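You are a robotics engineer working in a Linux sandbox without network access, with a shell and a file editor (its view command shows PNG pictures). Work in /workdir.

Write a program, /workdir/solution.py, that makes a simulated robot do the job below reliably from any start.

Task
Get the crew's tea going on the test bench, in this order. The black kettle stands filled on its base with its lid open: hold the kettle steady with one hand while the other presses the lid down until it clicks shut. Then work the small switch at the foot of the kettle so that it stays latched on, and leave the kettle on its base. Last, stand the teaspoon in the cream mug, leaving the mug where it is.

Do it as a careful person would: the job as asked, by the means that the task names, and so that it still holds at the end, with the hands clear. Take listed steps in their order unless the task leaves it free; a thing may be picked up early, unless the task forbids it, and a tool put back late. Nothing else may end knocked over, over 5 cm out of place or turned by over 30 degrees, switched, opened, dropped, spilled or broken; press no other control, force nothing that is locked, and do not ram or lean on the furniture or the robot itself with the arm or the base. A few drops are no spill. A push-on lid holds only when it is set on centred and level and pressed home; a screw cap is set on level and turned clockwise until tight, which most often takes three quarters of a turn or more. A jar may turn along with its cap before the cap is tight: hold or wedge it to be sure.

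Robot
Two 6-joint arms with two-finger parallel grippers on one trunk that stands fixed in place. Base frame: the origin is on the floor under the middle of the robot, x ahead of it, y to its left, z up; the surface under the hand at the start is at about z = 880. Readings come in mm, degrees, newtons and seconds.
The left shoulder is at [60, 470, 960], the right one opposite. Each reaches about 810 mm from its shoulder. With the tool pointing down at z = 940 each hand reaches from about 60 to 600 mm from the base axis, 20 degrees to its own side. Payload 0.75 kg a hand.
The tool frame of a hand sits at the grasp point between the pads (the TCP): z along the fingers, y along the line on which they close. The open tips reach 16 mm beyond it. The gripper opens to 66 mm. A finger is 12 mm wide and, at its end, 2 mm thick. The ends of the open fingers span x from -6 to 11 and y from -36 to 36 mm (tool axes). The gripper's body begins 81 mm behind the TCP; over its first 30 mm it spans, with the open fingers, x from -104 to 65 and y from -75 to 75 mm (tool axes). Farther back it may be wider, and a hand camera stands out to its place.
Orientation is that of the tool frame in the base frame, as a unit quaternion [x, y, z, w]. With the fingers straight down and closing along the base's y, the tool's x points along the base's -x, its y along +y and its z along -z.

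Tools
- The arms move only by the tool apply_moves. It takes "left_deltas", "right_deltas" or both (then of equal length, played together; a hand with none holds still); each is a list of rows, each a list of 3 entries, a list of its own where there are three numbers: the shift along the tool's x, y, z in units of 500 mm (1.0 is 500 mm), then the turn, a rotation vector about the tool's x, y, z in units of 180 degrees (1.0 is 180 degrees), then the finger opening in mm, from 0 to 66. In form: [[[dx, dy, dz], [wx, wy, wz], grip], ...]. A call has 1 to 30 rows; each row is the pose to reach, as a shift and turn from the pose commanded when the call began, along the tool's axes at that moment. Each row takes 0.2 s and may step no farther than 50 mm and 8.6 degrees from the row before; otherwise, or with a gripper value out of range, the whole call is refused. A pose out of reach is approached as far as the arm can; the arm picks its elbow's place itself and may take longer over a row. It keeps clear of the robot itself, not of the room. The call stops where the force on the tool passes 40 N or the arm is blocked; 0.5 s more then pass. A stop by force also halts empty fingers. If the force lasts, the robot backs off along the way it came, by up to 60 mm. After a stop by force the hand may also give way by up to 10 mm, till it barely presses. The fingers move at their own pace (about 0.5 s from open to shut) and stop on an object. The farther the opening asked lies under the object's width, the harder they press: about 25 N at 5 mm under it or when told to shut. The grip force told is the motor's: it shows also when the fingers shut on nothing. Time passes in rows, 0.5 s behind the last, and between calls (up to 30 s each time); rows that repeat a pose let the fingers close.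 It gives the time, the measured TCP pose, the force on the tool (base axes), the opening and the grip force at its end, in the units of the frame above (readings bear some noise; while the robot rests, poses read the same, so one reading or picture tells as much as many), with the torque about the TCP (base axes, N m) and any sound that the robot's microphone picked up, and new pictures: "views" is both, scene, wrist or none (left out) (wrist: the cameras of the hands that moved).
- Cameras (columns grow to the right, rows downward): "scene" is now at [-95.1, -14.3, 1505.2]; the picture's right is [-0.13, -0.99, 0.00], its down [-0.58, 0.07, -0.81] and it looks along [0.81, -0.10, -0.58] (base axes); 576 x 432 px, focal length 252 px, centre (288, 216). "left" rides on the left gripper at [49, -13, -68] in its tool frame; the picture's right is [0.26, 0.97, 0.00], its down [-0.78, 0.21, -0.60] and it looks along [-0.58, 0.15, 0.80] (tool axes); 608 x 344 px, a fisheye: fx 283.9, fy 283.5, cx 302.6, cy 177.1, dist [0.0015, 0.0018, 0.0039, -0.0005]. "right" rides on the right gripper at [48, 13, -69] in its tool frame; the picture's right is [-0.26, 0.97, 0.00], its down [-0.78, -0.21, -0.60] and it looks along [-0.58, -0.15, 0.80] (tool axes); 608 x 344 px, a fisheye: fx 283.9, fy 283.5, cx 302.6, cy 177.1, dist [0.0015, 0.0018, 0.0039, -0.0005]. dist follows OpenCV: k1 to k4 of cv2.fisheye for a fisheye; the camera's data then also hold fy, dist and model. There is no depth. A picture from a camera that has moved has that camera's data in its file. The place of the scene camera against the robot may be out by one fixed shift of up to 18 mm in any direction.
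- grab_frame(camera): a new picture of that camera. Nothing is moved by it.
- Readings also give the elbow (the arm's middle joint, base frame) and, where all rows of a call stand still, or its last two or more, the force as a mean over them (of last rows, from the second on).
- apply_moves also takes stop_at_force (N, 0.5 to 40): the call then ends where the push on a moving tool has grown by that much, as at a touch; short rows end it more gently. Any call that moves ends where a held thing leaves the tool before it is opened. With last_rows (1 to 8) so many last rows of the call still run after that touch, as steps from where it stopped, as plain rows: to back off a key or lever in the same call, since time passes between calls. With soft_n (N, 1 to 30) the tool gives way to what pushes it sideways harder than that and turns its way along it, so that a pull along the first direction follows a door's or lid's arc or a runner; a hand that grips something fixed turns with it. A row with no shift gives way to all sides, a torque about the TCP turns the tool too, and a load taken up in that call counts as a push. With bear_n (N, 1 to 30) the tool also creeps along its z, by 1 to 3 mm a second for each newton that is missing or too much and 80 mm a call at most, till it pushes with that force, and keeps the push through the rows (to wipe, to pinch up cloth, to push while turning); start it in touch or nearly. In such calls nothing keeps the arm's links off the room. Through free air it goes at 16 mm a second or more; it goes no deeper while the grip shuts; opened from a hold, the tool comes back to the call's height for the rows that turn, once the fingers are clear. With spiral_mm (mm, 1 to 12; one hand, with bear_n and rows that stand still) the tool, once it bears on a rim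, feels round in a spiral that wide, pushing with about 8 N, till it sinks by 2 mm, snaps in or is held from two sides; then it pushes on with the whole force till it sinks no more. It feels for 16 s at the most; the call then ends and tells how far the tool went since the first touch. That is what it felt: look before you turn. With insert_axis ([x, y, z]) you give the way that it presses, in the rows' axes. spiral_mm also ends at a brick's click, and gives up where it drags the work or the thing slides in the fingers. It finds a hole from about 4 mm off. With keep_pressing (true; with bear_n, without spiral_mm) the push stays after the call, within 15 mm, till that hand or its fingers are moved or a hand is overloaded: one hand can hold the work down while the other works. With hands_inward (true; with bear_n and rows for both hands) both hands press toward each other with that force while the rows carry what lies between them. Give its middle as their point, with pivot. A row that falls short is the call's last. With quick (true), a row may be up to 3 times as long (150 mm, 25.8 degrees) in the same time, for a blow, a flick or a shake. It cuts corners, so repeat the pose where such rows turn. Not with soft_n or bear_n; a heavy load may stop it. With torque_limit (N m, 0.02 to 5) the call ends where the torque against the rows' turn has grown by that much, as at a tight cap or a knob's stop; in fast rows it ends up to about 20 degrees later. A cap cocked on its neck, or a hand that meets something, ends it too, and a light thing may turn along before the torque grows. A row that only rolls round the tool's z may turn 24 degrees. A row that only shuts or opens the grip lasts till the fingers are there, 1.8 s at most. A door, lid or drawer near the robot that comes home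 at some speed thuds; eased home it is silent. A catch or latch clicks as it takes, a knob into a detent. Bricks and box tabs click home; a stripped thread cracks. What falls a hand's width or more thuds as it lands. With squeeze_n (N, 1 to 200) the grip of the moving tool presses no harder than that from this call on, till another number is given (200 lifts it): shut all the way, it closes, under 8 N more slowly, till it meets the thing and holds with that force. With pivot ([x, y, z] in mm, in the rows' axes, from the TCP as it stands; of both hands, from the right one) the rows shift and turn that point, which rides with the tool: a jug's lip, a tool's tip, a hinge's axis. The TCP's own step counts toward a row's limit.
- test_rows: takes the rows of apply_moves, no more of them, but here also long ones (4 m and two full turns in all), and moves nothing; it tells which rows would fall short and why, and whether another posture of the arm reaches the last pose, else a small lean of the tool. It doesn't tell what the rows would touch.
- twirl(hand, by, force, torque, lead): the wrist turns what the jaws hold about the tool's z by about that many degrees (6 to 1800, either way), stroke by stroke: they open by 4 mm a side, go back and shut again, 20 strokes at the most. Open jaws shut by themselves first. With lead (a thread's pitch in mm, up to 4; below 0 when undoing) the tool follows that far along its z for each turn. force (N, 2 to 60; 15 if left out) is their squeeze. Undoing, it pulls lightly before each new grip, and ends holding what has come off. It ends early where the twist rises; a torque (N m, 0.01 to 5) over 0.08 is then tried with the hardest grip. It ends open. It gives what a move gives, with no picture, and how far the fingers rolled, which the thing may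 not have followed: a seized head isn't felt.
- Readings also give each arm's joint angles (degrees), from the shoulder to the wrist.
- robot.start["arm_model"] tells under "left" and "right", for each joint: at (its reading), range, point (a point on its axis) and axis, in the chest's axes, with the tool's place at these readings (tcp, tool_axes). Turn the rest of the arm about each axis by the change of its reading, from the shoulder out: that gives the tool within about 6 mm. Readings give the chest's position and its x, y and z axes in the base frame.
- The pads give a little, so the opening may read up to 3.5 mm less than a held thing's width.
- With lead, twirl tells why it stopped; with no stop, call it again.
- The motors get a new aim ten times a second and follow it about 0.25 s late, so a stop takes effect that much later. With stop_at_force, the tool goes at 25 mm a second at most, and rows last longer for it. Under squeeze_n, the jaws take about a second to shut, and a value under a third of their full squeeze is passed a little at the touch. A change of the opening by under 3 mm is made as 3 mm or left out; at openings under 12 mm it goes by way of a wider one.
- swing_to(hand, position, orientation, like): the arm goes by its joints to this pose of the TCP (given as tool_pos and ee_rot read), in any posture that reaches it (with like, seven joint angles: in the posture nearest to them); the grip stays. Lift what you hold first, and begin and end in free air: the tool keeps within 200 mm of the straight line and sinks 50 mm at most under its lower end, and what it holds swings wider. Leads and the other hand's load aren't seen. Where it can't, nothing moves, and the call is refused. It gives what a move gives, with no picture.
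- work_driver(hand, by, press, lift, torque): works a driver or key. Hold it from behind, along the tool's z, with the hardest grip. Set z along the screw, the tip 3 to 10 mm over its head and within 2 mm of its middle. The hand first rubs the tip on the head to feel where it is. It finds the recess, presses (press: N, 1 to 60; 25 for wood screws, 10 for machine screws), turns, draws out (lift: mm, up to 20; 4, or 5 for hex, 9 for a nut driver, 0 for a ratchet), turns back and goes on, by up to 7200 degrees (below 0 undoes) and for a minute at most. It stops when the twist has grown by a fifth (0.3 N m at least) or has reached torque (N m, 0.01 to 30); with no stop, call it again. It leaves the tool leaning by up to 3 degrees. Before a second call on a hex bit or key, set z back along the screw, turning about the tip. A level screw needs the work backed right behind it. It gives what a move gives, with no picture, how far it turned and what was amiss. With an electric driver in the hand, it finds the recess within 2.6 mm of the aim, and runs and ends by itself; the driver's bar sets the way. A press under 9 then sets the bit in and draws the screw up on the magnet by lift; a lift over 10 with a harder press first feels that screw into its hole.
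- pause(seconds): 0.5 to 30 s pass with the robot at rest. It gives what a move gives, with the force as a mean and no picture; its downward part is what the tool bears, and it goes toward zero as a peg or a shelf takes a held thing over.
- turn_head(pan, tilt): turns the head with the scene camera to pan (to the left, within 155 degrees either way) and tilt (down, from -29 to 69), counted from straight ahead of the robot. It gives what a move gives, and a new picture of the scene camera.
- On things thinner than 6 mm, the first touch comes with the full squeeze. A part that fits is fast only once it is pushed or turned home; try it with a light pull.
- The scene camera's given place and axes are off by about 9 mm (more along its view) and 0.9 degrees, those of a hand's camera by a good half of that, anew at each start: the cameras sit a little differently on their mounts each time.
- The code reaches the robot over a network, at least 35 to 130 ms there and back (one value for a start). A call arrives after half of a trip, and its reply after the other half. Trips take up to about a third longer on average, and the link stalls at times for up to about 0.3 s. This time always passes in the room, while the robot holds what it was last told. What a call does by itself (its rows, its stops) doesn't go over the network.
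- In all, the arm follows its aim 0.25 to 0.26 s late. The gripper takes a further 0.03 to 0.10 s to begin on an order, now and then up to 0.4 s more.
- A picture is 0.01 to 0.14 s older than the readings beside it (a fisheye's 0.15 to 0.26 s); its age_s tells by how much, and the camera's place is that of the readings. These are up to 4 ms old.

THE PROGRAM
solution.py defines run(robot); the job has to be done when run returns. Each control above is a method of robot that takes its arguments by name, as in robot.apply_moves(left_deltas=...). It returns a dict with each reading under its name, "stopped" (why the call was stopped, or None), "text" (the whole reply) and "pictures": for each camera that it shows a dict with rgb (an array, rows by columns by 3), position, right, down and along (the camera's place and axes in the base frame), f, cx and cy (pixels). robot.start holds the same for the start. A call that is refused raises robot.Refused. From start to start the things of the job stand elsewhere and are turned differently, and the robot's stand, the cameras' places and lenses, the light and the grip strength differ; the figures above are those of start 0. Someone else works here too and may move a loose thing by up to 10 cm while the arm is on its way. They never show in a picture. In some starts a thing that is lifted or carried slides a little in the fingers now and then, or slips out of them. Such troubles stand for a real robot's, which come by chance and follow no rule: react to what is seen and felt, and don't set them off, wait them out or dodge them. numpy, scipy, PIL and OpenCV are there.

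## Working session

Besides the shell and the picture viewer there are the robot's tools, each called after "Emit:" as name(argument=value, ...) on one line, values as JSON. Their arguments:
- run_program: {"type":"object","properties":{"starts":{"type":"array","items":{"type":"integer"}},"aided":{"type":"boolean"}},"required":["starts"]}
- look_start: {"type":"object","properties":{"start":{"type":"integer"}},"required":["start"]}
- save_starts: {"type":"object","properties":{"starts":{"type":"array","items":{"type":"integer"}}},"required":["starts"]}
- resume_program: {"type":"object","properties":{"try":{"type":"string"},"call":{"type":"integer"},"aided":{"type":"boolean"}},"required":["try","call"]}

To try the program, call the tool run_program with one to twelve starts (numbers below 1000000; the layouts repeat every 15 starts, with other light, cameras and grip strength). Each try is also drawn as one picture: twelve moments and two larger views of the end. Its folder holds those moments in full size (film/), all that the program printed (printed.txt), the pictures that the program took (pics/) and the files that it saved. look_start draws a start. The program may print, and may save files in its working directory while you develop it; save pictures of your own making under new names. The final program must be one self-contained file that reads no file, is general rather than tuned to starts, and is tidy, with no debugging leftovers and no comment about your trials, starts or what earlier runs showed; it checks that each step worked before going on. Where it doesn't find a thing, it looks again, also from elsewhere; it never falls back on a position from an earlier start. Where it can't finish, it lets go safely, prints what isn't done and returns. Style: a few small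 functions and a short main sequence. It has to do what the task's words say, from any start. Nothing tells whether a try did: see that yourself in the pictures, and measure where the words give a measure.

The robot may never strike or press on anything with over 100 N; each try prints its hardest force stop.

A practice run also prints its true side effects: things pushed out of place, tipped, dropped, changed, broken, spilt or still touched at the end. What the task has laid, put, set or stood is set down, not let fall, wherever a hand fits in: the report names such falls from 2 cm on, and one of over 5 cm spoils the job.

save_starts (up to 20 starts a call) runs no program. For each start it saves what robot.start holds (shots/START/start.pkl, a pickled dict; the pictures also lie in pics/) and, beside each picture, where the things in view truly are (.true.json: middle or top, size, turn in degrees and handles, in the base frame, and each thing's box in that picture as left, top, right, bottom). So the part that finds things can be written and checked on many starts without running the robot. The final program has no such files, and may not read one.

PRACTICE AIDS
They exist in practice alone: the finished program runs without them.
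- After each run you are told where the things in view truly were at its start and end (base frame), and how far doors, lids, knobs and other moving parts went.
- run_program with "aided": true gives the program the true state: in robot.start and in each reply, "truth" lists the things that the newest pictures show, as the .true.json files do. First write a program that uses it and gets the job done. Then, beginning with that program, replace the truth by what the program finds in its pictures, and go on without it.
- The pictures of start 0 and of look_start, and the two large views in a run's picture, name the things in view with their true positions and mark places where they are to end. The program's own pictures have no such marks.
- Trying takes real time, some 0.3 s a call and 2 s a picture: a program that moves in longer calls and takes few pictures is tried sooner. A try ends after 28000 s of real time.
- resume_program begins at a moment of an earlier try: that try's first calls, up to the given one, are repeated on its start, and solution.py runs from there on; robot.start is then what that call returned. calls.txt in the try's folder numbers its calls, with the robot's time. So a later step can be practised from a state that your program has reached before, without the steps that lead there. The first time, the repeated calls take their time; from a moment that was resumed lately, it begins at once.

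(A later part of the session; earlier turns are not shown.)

Emit:
run_program(starts=[135,136,137,138,139,140,141,142])

```text
start 135: the program ran to its end; ended at 138 s after 76 calls; force stops 0; side effects: none; picture: runs/036_start135/film.png
truly, at the start (base frame, mm): kettle middle [420.0, 69.0, 994.0], turned -90.0 degrees; kettle lid middle [421.0, 47.0, 1152.0], turned to 81.7 degrees (shut 0.0, open 82.0); kettle switch middle [323.0, 45.0, 918.0], turned to 0.0 degrees (shut 0.0, open 14.0); teaspoon middle [413.0, -152.0, 887.0], turned -23.0 degrees; mug middle [367.0, -311.0, 927.0], turned -53.0 degrees; heat gun middle [599.0, 414.0, 908.0], turned -90.0 degrees; lid middle [660.0, -630.0, 1023.0], turned -90.0 degrees; chain link middle [614.0, -431.0, 890.0], turned to 0.0 degrees (shut -50.0, open 50.0); chain link middle [617.0, -415.0, 890.0], turned to -0.0 degrees (shut -50.0, open 50.0); chain offcut middle [622.0, -392.0, 890.0], turned -101.0 degrees; piston middle [560.0, 700.0, 902.0], turned -90.0 degrees; chain link middle [626.0, -369.0, 890.0], turned to -0.0 degrees (shut -50.0, open 50.0); brake fluid bottle middle [660.0, -630.0, 954.0], turned -90.0 degrees
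truly, at the end (base frame, mm): kettle middle [416.0, 71.0, 994.0], turned -90.0 degrees; kettle lid middle [416.0, 99.0, 1095.0], turned to -0.0 degrees (shut 0.0, open 82.0); kettle switch middle [320.0, 48.0, 909.0], turned to 14.0 degrees (shut 0.0, open 14.0); teaspoon middle [352.0, -271.0, 953.0], turned -103.0 degrees; mug middle [367.0, -311.0, 927.0], turned -53.0 degrees; heat gun middle [599.0, 414.0, 908.0], turned -90.0 degrees; chain link middle [614.0, -431.0, 890.0], turned to 0.0 degrees (shut -50.0, open 50.0); chain link middle [617.0, -415.0, 890.0], turned to -0.0 degrees (shut -50.0, open 50.0); chain offcut middle [622.0, -392.0, 890.0], turned -101.0 degrees; chain link middle [626.0, -369.0, 890.0], turned to -0.0 degrees (shut -50.0, open 50.0); fairing fastener middle [590.0, -264.0, 886.0], turned -62.0 degrees; lid middle [660.0, -630.0, 1023.0], turned -90.0 degrees; piston middle [560.0, 700.0, 902.0], turned -90.0 degrees; chain link middle [685.0, -369.0, 890.0], turned to 0.0 degrees (shut -50.0, open 50.0); fairing fastener middle [650.0, -252.0, 886.0], turned -76.0 degrees; chain offcut middle [689.0, -392.0, 890.0], turned -81.0 degrees
truly, parts that move: kettle lid turns from 0 (shut) to 82 (open) degrees: 81.7 at the start, -0 to 82 on the way, -0 at the end; kettle switch turns from 0 (shut) to 14 (open) degrees: 0 at the start, 0 to 14 on the way, 14 at the end; chain link turns from -50 (shut) to 50 (open) degrees: 0 at the start, 0 to 0 on the way, 0 at the end; chain link turns from -50 (shut) to 50 (open) degrees: -0 at the start, -0 to -0 on the way, -0 at the end; chain link turns from -50 (shut) to 50 (open) degrees: -0 at the start, -0 to -0 on the way, -0 at the end; chain link turns from -50 (shut) to 50 (open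) degrees: -0 at the start, -0 to -0 on the way, -0 at the end; heat gun trigger slides from 0 (shut) to 4 (open) mm: -0 at the start, -0 to -0 on the way, -0 at the end; gauge power switch turns from 0 (shut) to 90 (open) degrees: 0 at the start, 0 to 0 on the way, 0 at the end
The lid is shut, the kettle was switched on and the spoon stands in the mug.

start 136: the program ran to its end; ended at 148 s after 79 calls; force stops 0; side effects: none; picture: runs/036_start136/film.png
truly, at the start (base frame, mm): kettle middle [420.0, 69.0, 994.0], turned -90.0 degrees; kettle lid middle [421.0, 47.0, 1152.0], turned to 81.7 degrees (shut 0.0, open 82.0); kettle switch middle [323.0, 45.0, 918.0], turned to 0.0 degrees (shut 0.0, open 14.0); teaspoon middle [293.0, -183.0, 887.0], turned 59.0 degrees; mug middle [441.0, -138.0, 927.0], turned -68.0 degrees; heat gun middle [599.0, 414.0, 908.0], turned -90.0 degrees; chain link middle [614.0, -431.0, 890.0], turned to 0.0 degrees (shut -50.0, open 50.0); lid middle [660.0, -630.0, 1023.0], turned -90.0 degrees; chain link middle [617.0, -415.0, 890.0], turned to -0.0 degrees (shut -50.0, open 50.0); chain offcut middle [622.0, -392.0, 890.0], turned -101.0 degrees; piston middle [560.0, 700.0, 902.0], turned -90.0 degrees; chain link middle [626.0, -369.0, 890.0], turned to -0.0 degrees (shut -50.0, open 50.0); brake fluid bottle middle [660.0, -630.0, 954.0], turned -90.0 degrees; fairing fastener middle [590.0, -264.0, 886.0], turned -62.0 degrees
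truly, at the end (base frame, mm): kettle middle [419.0, 67.0, 994.0], turned -91.0 degrees; kettle lid middle [420.0, 95.0, 1095.0], turned to -0.0 degrees (shut 0.0, open 82.0); kettle switch middle [324.0, 44.0, 909.0], turned to 14.0 degrees (shut 0.0, open 14.0); teaspoon middle [437.0, -101.0, 950.0], turned -99.0 degrees; mug middle [441.0, -138.0, 927.0], turned -68.0 degrees; fairing fastener middle [590.0, -264.0, 886.0], turned -62.0 degrees; fairing fastener middle [650.0, -252.0, 886.0], turned -76.0 degrees; chain link middle [626.0, -369.0, 890.0], turned to -0.0 degrees (shut -50.0, open 50.0); ride height shim middle [545.0, -40.0, 883.0], turned -90.0 degrees; chain offcut middle [622.0, -392.0, 890.0], turned -101.0 degrees; used brake pad middle [621.0, -80.0, 883.0], turned -102.0 degrees; heat gun trigger middle [578.0, 444.0, 907.0], slid to -0.0 (shut 0.0, open 4.0); heat gun middle [599.0, 414.0, 908.0], turned -90.0 degrees; chain link middle [685.0, -369.0, 890.0], turned to 0.0 degrees (shut -50.0, open 50.0); fairing fastener middle [710.0, -240.0, 886.0], turned -90.0 degrees; kettle base middle [420.0, 100.0, 891.0], turned -90.0 degrees
truly, parts that move: kettle lid turns from 0 (shut) to 82 (open) degrees: 81.7 at the start, -0 to 81.9 on the way, -0 at the end; kettle switch turns from 0 (shut) to 14 (open) degrees: 0 at the start, 0 to 14 on the way, 14 at the end; chain link turns from -50 (shut) to 50 (open) degrees: 0 at the start, 0 to 0 on the way, 0 at the end; chain link turns from -50 (shut) to 50 (open) degrees: -0 at the start, -0 to -0 on the way, -0 at the end; chain link turns from -50 (shut) to 50 (open) degrees: -0 at the start, -0 to -0 on the way, -0 at the end; chain link turns from -50 (shut) to 50 (open) degrees: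 -0 at the start, -0 to -0 on the way, -0 at the end; heat gun trigger slides from 0 (shut) to 4 (open) mm: -0 at the start, -0 to -0 on the way, -0 at the end; chain link turns from -50 (shut) to 50 (open) degrees: 0 at the start, 0 to 0 on the way, 0 at the end
The lid is shut, the kettle was switched on and the spoon stands in the mug.

start 137: the program ran to its end; ended at 142 s after 78 calls; force stops 0; side effects: none; picture: runs/036_start137/film.png
truly, at the start (base frame, mm): kettle middle [470.0, 69.0, 994.0], turned -90.0 degrees; kettle lid middle [471.0, 47.0, 1152.0], turned to 81.7 degrees (shut 0.0, open 82.0); kettle switch middle [373.0, 45.0, 918.0], turned to 0.0 degrees (shut 0.0, open 14.0); teaspoon middle [356.0, -170.0, 887.0], turned -34.0 degrees; mug middle [504.0, -247.0, 927.0], turned 19.0 degrees; heat gun middle [649.0, 414.0, 908.0], turned -90.0 degrees
truly, at the end (base frame, mm): kettle middle [473.0, 69.0, 994.0], turned -90.0 degrees; kettle lid middle [473.0, 97.0, 1095.0], turned to -0.0 degrees (shut 0.0, open 82.0); kettle switch middle [377.0, 45.0, 909.0], turned to 14.0 degrees (shut 0.0, open 14.0); teaspoon middle [489.0, -230.0, 952.0], turned -89.0 degrees; mug middle [504.0, -247.0, 927.0], turned 19.0 degrees; chain link middle [664.0, -431.0, 890.0], turned to 0.0 degrees (shut -50.0, open 50.0); chain offcut middle [672.0, -392.0, 890.0], turned -101.0 degrees; chain link middle [676.0, -369.0, 890.0], turned to -0.0 degrees (shut -50.0, open 50.0); fairing fastener middle [640.0, -264.0, 886.0], turned -62.0 degrees; chain link middle [735.0, -369.0, 890.0], turned to 0.0 degrees (shut -50.0, open 50.0); fairing fastener middle [700.0, -252.0, 886.0], turned -76.0 degrees; chain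 offcut middle [739.0, -392.0, 890.0], turned -81.0 degrees; chain link middle [745.0, -431.0, 890.0], turned to -0.0 degrees (shut -50.0, open 50.0); sample cup middle [740.0, -530.0, 903.0], turned -90.0 degrees; brake fluid bottle middle [710.0, -630.0, 954.0], turned -90.0 degrees; fairing fastener middle [760.0, -240.0, 886.0], turned -90.0 degrees
truly, parts that move: kettle lid turns from 0 (shut) to 82 (open) degrees: 81.7 at the start, -0 to 82 on the way, -0 at the end; kettle switch turns from 0 (shut) to 14 (open) degrees: 0 at the start, 0 to 14 on the way, 14 at the end; chain link turns from -50 (shut) to 50 (open) degrees: -0 at the start, -0 to -0 on the way, -0 at the end; gauge power switch turns from 0 (shut) to 90 (open) degrees: 0 at the start, 0 to 0 on the way, 0 at the end; heat gun trigger slides from 0 (shut) to 4 (open) mm: -0 at the start, -0 to -0 on the way, -0 at the end; chain link turns from -50 (shut) to 50 (open) degrees: -0 at the start, -0 to -0 on the way, -0 at the end; chain link turns from -50 (shut) to 50 (open) degrees: 0 at the start, 0 to 0 on the way, 0 at the end; chain link turns from -50 (shut) to 50 (open) degrees: 0 at the start, 0 to 0 on the way, 0 at the end
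The lid is shut, the kettle was switched on and the spoon stands in the mug.

start 138: the program ran to its end; ended at 150 s after 82 calls; force stops 0; side effects: none; picture: runs/036_start138/film.png
truly, at the start (base frame, mm): kettle middle [520.0, 19.0, 994.0], turned -90.0 degrees; kettle lid middle [521.0, -3.0, 1152.0], turned to 81.7 degrees (shut 0.0, open 82.0); kettle switch middle [423.0, -5.0, 918.0], turned to 0.0 degrees (shut 0.0, open 14.0); teaspoon middle [386.0, -207.0, 887.0], turned -64.0 degrees; mug middle [547.0, -329.0, 927.0], turned -82.0 degrees
truly, at the end (base frame, mm): kettle middle [519.0, 17.0, 994.0], turned -90.0 degrees; kettle lid middle [520.0, 45.0, 1095.0], turned to -0.0 degrees (shut 0.0, open 82.0); kettle switch middle [424.0, -6.0, 909.0], turned to 14.0 degrees (shut 0.0, open 14.0); teaspoon middle [552.0, -291.0, 950.0], turned -103.0 degrees; mug middle [547.0, -329.0, 927.0], turned -82.0 degrees; fairing fastener middle [690.0, -314.0, 886.0], turned -62.0 degrees; lid middle [760.0, -680.0, 1023.0], turned -90.0 degrees; fairing fastener middle [750.0, -302.0, 886.0], turned -76.0 degrees; sample cup middle [790.0, -580.0, 903.0], turned -90.0 degrees; brake fluid bottle middle [760.0, -680.0, 954.0], turned -90.0 degrees; fairing fastener middle [810.0, -290.0, 886.0], turned -90.0 degrees; workshop rag middle [650.0, -790.0, 883.0], its own corners [[570.0, -729.0, 881.0], [570.0, -735.0, 883.0], [573.0, -735.0, 884.0], [577.0, -730.0, 886.0]], 27% lying open; spacers drawer middle [587.0, -620.0, 709.0], slid to 0.0 (shut 0.0, open 426.0); chain breaker handle middle [940.0, -500.0, 1052.0], turned to 0.0 degrees (shut 0.0, open 1080.0); used brake pad middle [721.0, -130.0, 883.0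], turned -102.0 degrees; ride height shim middle [645.0, -90.0, 883.0], turned -90.0 degrees
truly, parts that move: kettle lid turns from 0 (shut) to 82 (open) degrees: 81.7 at the start, -0 to 82 on the way, -0 at the end; kettle switch turns from 0 (shut) to 14 (open) degrees: 0 at the start, 0 to 14 on the way, 14 at the end; chain link turns from -50 (shut) to 50 (open) degrees: -0 at the start, -0 to -0 on the way, -0 at the end; chain link turns from -50 (shut) to 50 (open) degrees: -0 at the start, -0 to -0 on the way, -0 at the end; gauge power switch turns from 0 (shut) to 90 (open) degrees: 0 at the start, 0 to 0 on the way, 0 at the end; chain link turns from -50 (shut) to 50 (open) degrees: 0 at the start, 0 to 0 on the way, 0 at the end; gauge ram slides from 0 (shut) to 35 (open) mm: -0 at the start, -0 to -0 on the way, -0 at the end; chain link turns from -50 (shut) to 50 (open) degrees: 0 at the start, 0 to 0 on the way, 0 at the end
The lid is shut, the kettle was switched on and the spoon stands in the mug.

start 139: the program ran to its end; ended at 146 s after 79 calls; force stops 0; side effects: none; picture: runs/036_start139/film.png
truly, at the start (base frame, mm): kettle middle [370.0, 69.0, 994.0], turned -90.0 degrees; kettle lid middle [371.0, 47.0, 1152.0], turned to 81.7 degrees (shut 0.0, open 82.0); kettle switch middle [273.0, 45.0, 918.0], turned to 0.0 degrees (shut 0.0, open 14.0); teaspoon middle [310.0, -215.0, 887.0], turned -70.0 degrees; mug middle [411.0, -138.0, 927.0], turned -95.0 degrees; heat gun trigger middle [528.0, 444.0, 907.0], slid to -0.0 (shut 0.0, open 4.0); heat gun middle [549.0, 414.0, 908.0], turned -90.0 degrees; lid middle [610.0, -630.0, 1023.0], turned -90.0 degrees; chain link middle [564.0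, -431.0, 890.0], turned to 0.0 degrees (shut -50.0, open 50.0); chain link middle [567.0, -415.0, 890.0], turned to -0.0 degrees (shut -50.0, open 50.0); chain offcut middle [572.0, -392.0, 890.0], turned -101.0 degrees; chain link middle [576.0, -369.0, 890.0], turned to -0.0 degrees (shut -50.0, open 50.0); piston middle [510.0, 700.0, 902.0], turned -90.0 degrees; brake fluid bottle middle [610.0, -630.0, 954.0], turned -90.0 degrees; tool battery pack middle [580.0, 290.0, 911.0], turned -86.0 degrees; fairing fastener middle [540.0, -264.0, 886.0], turned -62.0 degrees
truly, at the end (base frame, mm): kettle middle [371.0, 67.0, 994.0], turned -90.0 degrees; kettle lid middle [372.0, 95.0, 1095.0], turned to -0.0 degrees (shut 0.0, open 82.0); kettle switch middle [276.0, 43.0, 909.0], turned to 14.0 degrees (shut 0.0, open 14.0); teaspoon middle [425.0, -100.0, 951.0], turned -100.0 degrees; mug middle [412.0, -137.0, 927.0], turned -95.0 degrees; fairing fastener middle [540.0, -264.0, 886.0], turned -62.0 degrees; chain link middle [576.0, -369.0, 890.0], turned to -0.0 degrees (shut -50.0, open 50.0); fairing fastener middle [600.0, -252.0, 886.0], turned -76.0 degrees; chain offcut middle [572.0, -392.0, 890.0], turned -101.0 degrees; ride height shim middle [495.0, -40.0, 883.0], turned -90.0 degrees; used brake pad middle [571.0, -80.0, 883.0], turned -102.0 degrees; chain link middle [635.0, -369.0, 890.0], turned to 0.0 degrees (shut -50.0, open 50.0); fairing fastener middle [660.0, -240.0, 886.0], turned -90.0 degrees; heat gun trigger middle [528.0, 444.0, 907.0], slid to -0.0 (shut 0.0, open 4.0); chain offcut middle [639.0, -392.0, 890.0], turned -81.0 degrees; heat gun middle [549.0, 414.0, 908.0], turned -90.0 degrees
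truly, parts that move: kettle lid turns from 0 (shut) to 82 (open) degrees: 81.7 at the start, -0 to 82 on the way, -0 at the end; kettle switch turns from 0 (shut) to 14 (open) degrees: 0 at the start, 0 to 14 on the way, 14 at the end; heat gun trigger slides from 0 (shut) to 4 (open) mm: -0 at the start, -0 to -0 on the way, -0 at the end; chain link turns from -50 (shut) to 50 (open) degrees: 0 at the start, 0 to 0 on the way, 0 at the end; chain link turns from -50 (shut) to 50 (open) degrees: -0 at the start, -0 to -0 on the way, -0 at the end; chain link turns from -50 (shut) to 50 (open) degrees: -0 at the start, -0 to -0 on the way, -0 at the end; chain link turns from -50 (shut) to 50 (open) degrees: -0 at the start, -0 to -0 on the way, 0 at the end; chain link turns from -50 (shut) to 50 (open) degrees: 0 at the start, 0 to 0 on the way, 0 at the end
The lid is shut, the kettle was switched on and the spoon stands in the mug.

start 140: the program ran to its end; ended at 195 s after 98 calls; force stops 0; side effects: none; picture: runs/036_start140/film.png
truly, at the start (base frame, mm): kettle middle [370.0, 69.0, 994.0], turned -90.0 degrees; kettle lid middle [371.0, 47.0, 1152.0], turned to 81.7 degrees (shut 0.0, open 82.0); kettle switch middle [273.0, 45.0, 918.0], turned to 0.0 degrees (shut 0.0, open 14.0); teaspoon middle [245.0, -203.0, 887.0], turned 112.0 degrees; mug middle [427.0, -189.0, 927.0], turned 110.0 degrees; heat gun trigger middle [528.0, 444.0, 907.0], slid to -0.0 (shut 0.0, open 4.0); heat gun middle [549.0, 414.0, 908.0], turned -90.0 degrees; lid middle [610.0, -630.0, 1023.0], turned -90.0 degrees; chain link middle [564.0, -431.0, 890.0], turned to 0.0 degrees (shut -50.0, open 50.0); chain link middle [567.0,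 -415.0, 890.0], turned to -0.0 degrees (shut -50.0, open 50.0); chain offcut middle [572.0, -392.0, 890.0], turned -101.0 degrees; chain link middle [576.0, -369.0, 890.0], turned to -0.0 degrees (shut -50.0, open 50.0); brake fluid bottle middle [610.0, -630.0, 954.0], turned -90.0 degrees; tool battery pack middle [580.0, 290.0, 911.0], turned -86.0 degrees; sleeved sensor adaptor middle [595.0, 615.0, 886.0], turned -86.0 degrees; sample cup middle [640.0, -530.0, 903.0], turned -90.0 degrees
truly, at the end (base frame, mm): kettle middle [373.0, 69.0, 994.0], turned -89.0 degrees; kettle lid middle [373.0, 97.0, 1095.0], turned to -0.0 degrees (shut 0.0, open 82.0); kettle switch middle [278.0, 44.0, 909.0], turned to 14.0 degrees (shut 0.0, open 14.0); teaspoon middle [438.0, -182.0, 953.0], turned -110.0 degrees; mug middle [427.0, -189.0, 927.0], turned 110.0 degrees; chain link middle [576.0, -369.0, 890.0], turned to -0.0 degrees (shut -50.0, open 50.0); chain offcut middle [572.0, -392.0, 890.0], turned -101.0 degrees; chain link middle [564.0, -431.0, 890.0], turned to 0.0 degrees (shut -50.0, open 50.0); fairing fastener middle [600.0, -252.0, 886.0], turned -76.0 degrees; chain link middle [635.0, -369.0, 890.0], turned to 0.0 degrees (shut -50.0, open 50.0); chain offcut middle [639.0, -392.0, 890.0], turned -81.0 degrees; chain link middle [642.0, -415.0, 890.0], turned to 0.0 degrees (shut -50.0, open 50.0); chain link middle [645.0, -431.0, 890.0], turned to -0.0 degrees (shut -50.0, open 50.0); fairing fastener middle [660.0, -240.0, 886.0], turned -90.0 degrees; sample cup middle [640.0, -530.0, 903.0], turned -90.0 degrees; lid middle [610.0, -630.0, 1023.0], turned -90.0 degrees
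truly, parts that move: kettle lid turns from 0 (shut) to 82 (open) degrees: 81.7 at the start, 0 to 81.9 on the way, -0 at the end; kettle switch turns from 0 (shut) to 14 (open) degrees: 0 at the start, 0 to 14 on the way, 14 at the end; heat gun trigger slides from 0 (shut) to 4 (open) mm: -0 at the start, -0 to -0 on the way, -0 at the end; chain link turns from -50 (shut) to 50 (open) degrees: 0 at the start, 0 to 0 on the way, 0 at the end; chain link turns from -50 (shut) to 50 (open) degrees: -0 at the start, -0 to -0 on the way, -0 at the end; chain link turns from -50 (shut) to 50 (open) degrees: -0 at the start, -0 to -0 on the way, -0 at the end; chain link turns from -50 (shut) to 50 (open) degrees: -0 at the start, -0 to -0 on the way, -0 at the end; gauge power switch turns from 0 (shut) to 90 (open) degrees: 0 at the start, 0 to 0 on the way, 0 at the end
the right hand was stopped: stopped in row 16 (right hand): the held thing left the tool; the commanded pose is now the measured one
The lid is shut, the kettle was switched on and the spoon stands in the mug.

start 141: the program ran to its end; ended at 174 s after 95 calls; force stops 0; side effects: none; picture: runs/036_start141/film.png
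truly, at the start (base frame, mm): kettle middle [420.0, 119.0, 994.0], turned -90.0 degrees; kettle lid middle [421.0, 97.0, 1152.0], turned to 81.7 degrees (shut 0.0, open 82.0); kettle switch middle [323.0, 95.0, 918.0], turned to 0.0 degrees (shut 0.0, open 14.0); teaspoon middle [273.0, -15.0, 887.0], turned 89.0 degrees; mug middle [413.0, -130.0, 927.0], turned 90.0 degrees; heat gun middle [599.0, 464.0, 908.0], turned -90.0 degrees; lid middle [660.0, -580.0, 1023.0], turned -90.0 degrees; chain link middle [614.0, -381.0, 890.0], turned to 0.0 degrees (shut -50.0, open 50.0); workshop rag middle [550.0, -690.0, 883.0], its own corners [[470.0, -629.0, 881.0], [470.0, -635.0, 883.0], [473.0, -635.0, 884.0], [477.0, -630.0, 886.0]], 27% lying open; brake fluid bottle middle [660.0, -580.0, 954.0], turned -90.0 degrees; tool battery pack middle [630.0, 340.0, 911.0], turned -86.0 degrees; kettle base middle [420.0, 150.0, 891.0], turned -90.0 degrees; chain offcut middle [622.0, -342.0, 890.0], turned -101.0 degrees; chain link middle [626.0, -319.0, 890.0], turned to -0.0 degrees (shut -50.0, open 50.0)
truly, at the end (base frame, mm): kettle middle [418.0, 118.0, 994.0], turned -91.0 degrees; kettle lid middle [419.0, 146.0, 1095.0], turned to -0.0 degrees (shut 0.0, open 82.0); kettle switch middle [322.0, 96.0, 909.0], turned to 14.0 degrees (shut 0.0, open 14.0); teaspoon middle [409.0, -119.0, 955.0], turned -118.0 degrees; mug middle [413.0, -130.0, 927.0], turned 90.0 degrees; fairing fastener middle [590.0, -214.0, 886.0], turned -62.0 degrees; chain offcut middle [622.0, -342.0, 890.0], turned -101.0 degrees; chain link middle [614.0, -381.0, 890.0], turned to 0.0 degrees (shut -50.0, open 50.0); fairing fastener middle [650.0, -202.0, 886.0], turned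 -76.0 degrees; heat gun trigger middle [578.0, 494.0, 907.0], slid to -0.0 (shut 0.0, open 4.0); heat gun middle [599.0, 464.0, 908.0], turned -90.0 degrees; ride height shim middle [545.0, 10.0, 883.0], turned -90.0 degrees; used brake pad middle [621.0, -30.0, 883.0], turned -102.0 degrees; fairing fastener middle [710.0, -190.0, 886.0], turned -90.0 degrees; tool battery pack middle [630.0, 340.0, 911.0], turned -86.0 degrees; kettle base middle [420.0, 150.0, 891.0], turned -90.0 degrees
truly, parts that move: kettle lid turns from 0 (shut) to 82 (open) degrees: 81.7 at the start, -0 to 81.9 on the way, -0 at the end; kettle switch turns from 0 (shut) to 14 (open) degrees: 0 at the start, 0 to 14 on the way, 14 at the end; chain link turns from -50 (shut) to 50 (open) degrees: 0 at the start, 0 to 0 on the way, 0 at the end; chain link turns from -50 (shut) to 50 (open) degrees: -0 at the start, -0 to -0 on the way, -0 at the end; chain link turns from -50 (shut) to 50 (open) degrees: 0 at the start, 0 to 0 on the way, 0 at the end; heat gun trigger slides from 0 (shut) to 4 (open) mm: -0 at the start, -0 to -0 on the way, -0 at the end; gauge power switch turns from 0 (shut) to 90 (open) degrees: 0 at the start, 0 to 0 on the way, 0 at the end; chain link turns from -50 (shut) to 50 (open) degrees: -0 at the start, -0 to -0 on the way, -0 at the end
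the right hand was stopped: stopped in row 8 (right hand): the held thing left the tool; the commanded pose is now the measured one
The lid is shut, the kettle was switched on and the spoon stands in the mug.

start 142: the program ran to its end; ended at 179 s after 94 calls; force stops 0; side effects: none; picture: runs/036_start142/film.png
truly, at the start (base frame, mm): kettle middle [370.0, 119.0, 994.0], turned -90.0 degrees; kettle lid middle [371.0, 97.0, 1152.0], turned to 81.7 degrees (shut 0.0, open 82.0); kettle switch middle [273.0, 95.0, 918.0], turned to 0.0 degrees (shut 0.0, open 14.0); teaspoon middle [362.0, -87.0, 887.0], turned -160.0 degrees; mug middle [394.0, -253.0, 927.0], turned -168.0 degrees; heat gun trigger middle [528.0, 494.0, 907.0], slid to -0.0 (shut 0.0, open 4.0); heat gun middle [549.0, 464.0, 908.0], turned -90.0 degrees; lid middle [610.0, -580.0, 1023.0], turned -90.0 degrees; chain link middle [564.0, -381.0, 890.0], turned to 0.0 degrees (shut -50.0, open 50.0); brake fluid bottle middle [610.0, -580.0, 954.0], turned -90.0 degrees; chain link middle [567.0, -365.0, 890.0], turned to -0.0 degrees (shut -50.0, open 50.0); tool battery pack middle [580.0, 340.0, 911.0], turned -86.0 degrees; workshop rag middle [500.0, -690.0, 883.0], its own corners [[420.0, -629.0, 881.0], [420.0, -635.0, 883.0], [423.0, -635.0, 884.0], [427.0, -630.0, 886.0]], 27% lying open; chain offcut middle [572.0, -342.0, 890.0], turned -101.0 degrees; chain link middle [576.0, -319.0, 890.0], turned to -0.0 degrees (shut -50.0, open 50.0); kettle base middle [370.0, 150.0, 891.0], turned -90.0 degrees
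truly, at the end (base frame, mm): kettle middle [366.0, 121.0, 994.0], turned -89.0 degrees; kettle lid middle [365.0, 149.0, 1095.0], turned to -0.0 degrees (shut 0.0, open 82.0); kettle switch middle [271.0, 95.0, 908.0], turned to 14.0 degrees (shut 0.0, open 14.0); teaspoon middle [404.0, -223.0, 954.0], turned -71.0 degrees; mug middle [394.0, -253.0, 927.0], turned -168.0 degrees; chain link middle [564.0, -381.0, 890.0], turned to 0.0 degrees (shut -50.0, open 50.0); chain offcut middle [572.0, -342.0, 890.0], turned -101.0 degrees; fairing fastener middle [540.0, -214.0, 886.0], turned -62.0 degrees; lid middle [610.0, -580.0, 1023.0], turned -90.0 degrees; chain offcut middle [639.0, -342.0, 890.0], turned -81.0 degrees; chain link middle [642.0, -365.0, 890.0], turned to 0.0 degrees (shut -50.0, open 50.0); chain link middle [645.0, -381.0, 890.0], turned to -0.0 degrees (shut -50.0, open 50.0); sample cup middle [640.0, -480.0, 903.0], turned -90.0 degrees; brake fluid bottle middle [610.0, -580.0, 954.0], turned -90.0 degrees; fairing fastener middle [600.0, -202.0, 886.0], turned -76.0 degrees; heat gun trigger middle [528.0, 494.0, 907.0], slid to -0.0 (shut 0.0, open 4.0)
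truly, parts that move: kettle lid turns from 0 (shut) to 82 (open) degrees: 81.7 at the start, -0 to 81.9 on the way, -0 at the end; kettle switch turns from 0 (shut) to 14 (open) degrees: 0 at the start, 0 to 14 on the way, 14 at the end; heat gun trigger slides from 0 (shut) to 4 (open) mm: -0 at the start, -0 to -0 on the way, -0 at the end; chain link turns from -50 (shut) to 50 (open) degrees: 0 at the start, 0 to 0 on the way, 0 at the end; chain link turns from -50 (shut) to 50 (open) degrees: -0 at the start, -0 to -0 on the way, -0 at the end; chain link turns from -50 (shut) to 50 (open) degrees: -0 at the start, -0 to -0 on the way, -0 at the end; chain link turns from -50 (shut) to 50 (open) degrees: 0 at the start, 0 to 0 on the way, 0 at the end; chain link turns from -50 (shut) to 50 (open) degrees: -0 at the start, -0 to -0 on the way, 0 at the end
the right hand was stopped: stopped in row 8 (right hand): the held thing left the tool; the commanded pose is now the measured one
The lid is shut, the kettle was switched on and the spoon stands in the mug.
```

```bash
cd /workdir/runs; ls 036_start140 036_start140/pics | head -60; cut -c1-200 036_start140/calls.txt | tail -62
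```

```text
036_start140:
calls.txt
film
film.png
pics
printed.txt
solution.py

036_start140/pics:
000_left.json
000_left.png
000_right.json
000_right.png
000_scene.json
000_scene.png
001_scene.json
001_scene.png
005_right.json
005_right.png
008_right.json
008_right.png
014_left.json
014_left.png
017_left.json
017_left.png
019_left.json
019_left.png
044_scene.json
044_scene.png
045_scene.json
045_scene.png
046_scene.json
046_scene.png
049_right.json
049_right.png
051_right.json
051_right.png
052_right.json
052_right.png
063_right.json
063_right.png
070_right.json
070_right.png
072_right.json
072_right.png
075_right.json
075_right.png
088_scene.json
088_scene.png
089_scene.json
089_scene.png
090_scene.json
090_scene.png
094_right.json
094_right.png
096_right.json
096_right.png
098_right.json
098_right.png
109_right.json
37 85.5 s apply_moves
38 85.8 s grab_frame
39 89.0 s apply_moves
40 89.1 s grab_frame
41 90.2 s grab_frame
42 91.5 s apply_moves
43 93.4 s apply_moves
44 95.2 s apply_moves
45 96.2 s apply_moves
46 97.5 s apply_moves
47 98.7 s apply_moves
48 100.4 s apply_moves
49 101.6 s apply_moves
50 101.7 s grab_frame
51 103.8 s apply_moves
52 105.5 s apply_moves
53 112.2 s apply_moves
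54 113.7 s apply_moves
55 113.8 s grab_frame
56 116.4 s apply_moves
57 116.5 s grab_frame
58 118.4 s apply_moves
59 118.5 s grab_frame
60 120.1 s apply_moves
61 121.3 s apply_moves
62 122.5 s apply_moves
63 123.6 s apply_moves
64 124.6 s apply_moves
65 127.9 s apply_moves
66 132.4 s apply_moves
67 133.7 s apply_moves
68 135.7 s apply_moves
69 138.7 s apply_moves
70 139.9 s turn_head
71 141.8 s turn_head
72 143.2 s turn_head
73 152.4 s apply_moves
74 153.9 s apply_moves
75 154.0 s grab_frame
76 156.6 s apply_moves
77 156.7 s grab_frame
78 158.6 s apply_moves
79 158.7 s grab_frame
80 160.4 s apply_moves
81 161.5 s apply_moves
82 162.7 s apply_moves
83 163.7 s apply_moves
84 165.0 s apply_moves
85 168.0 s apply_moves
86 174.9 s apply_moves
87 179.5 s apply_moves
88 179.7 s grab_frame
89 181.0 s apply_moves
90 181.3 s grab_frame
91 183.7 s apply_moves
92 184.0 s grab_frame
93 188.1 s apply_moves
94 189.2 s apply_moves
95 191.8 s apply_moves
96 192.9 s apply_moves
97 193.0 s grab_frame
98 194.9 s apply_moves
```

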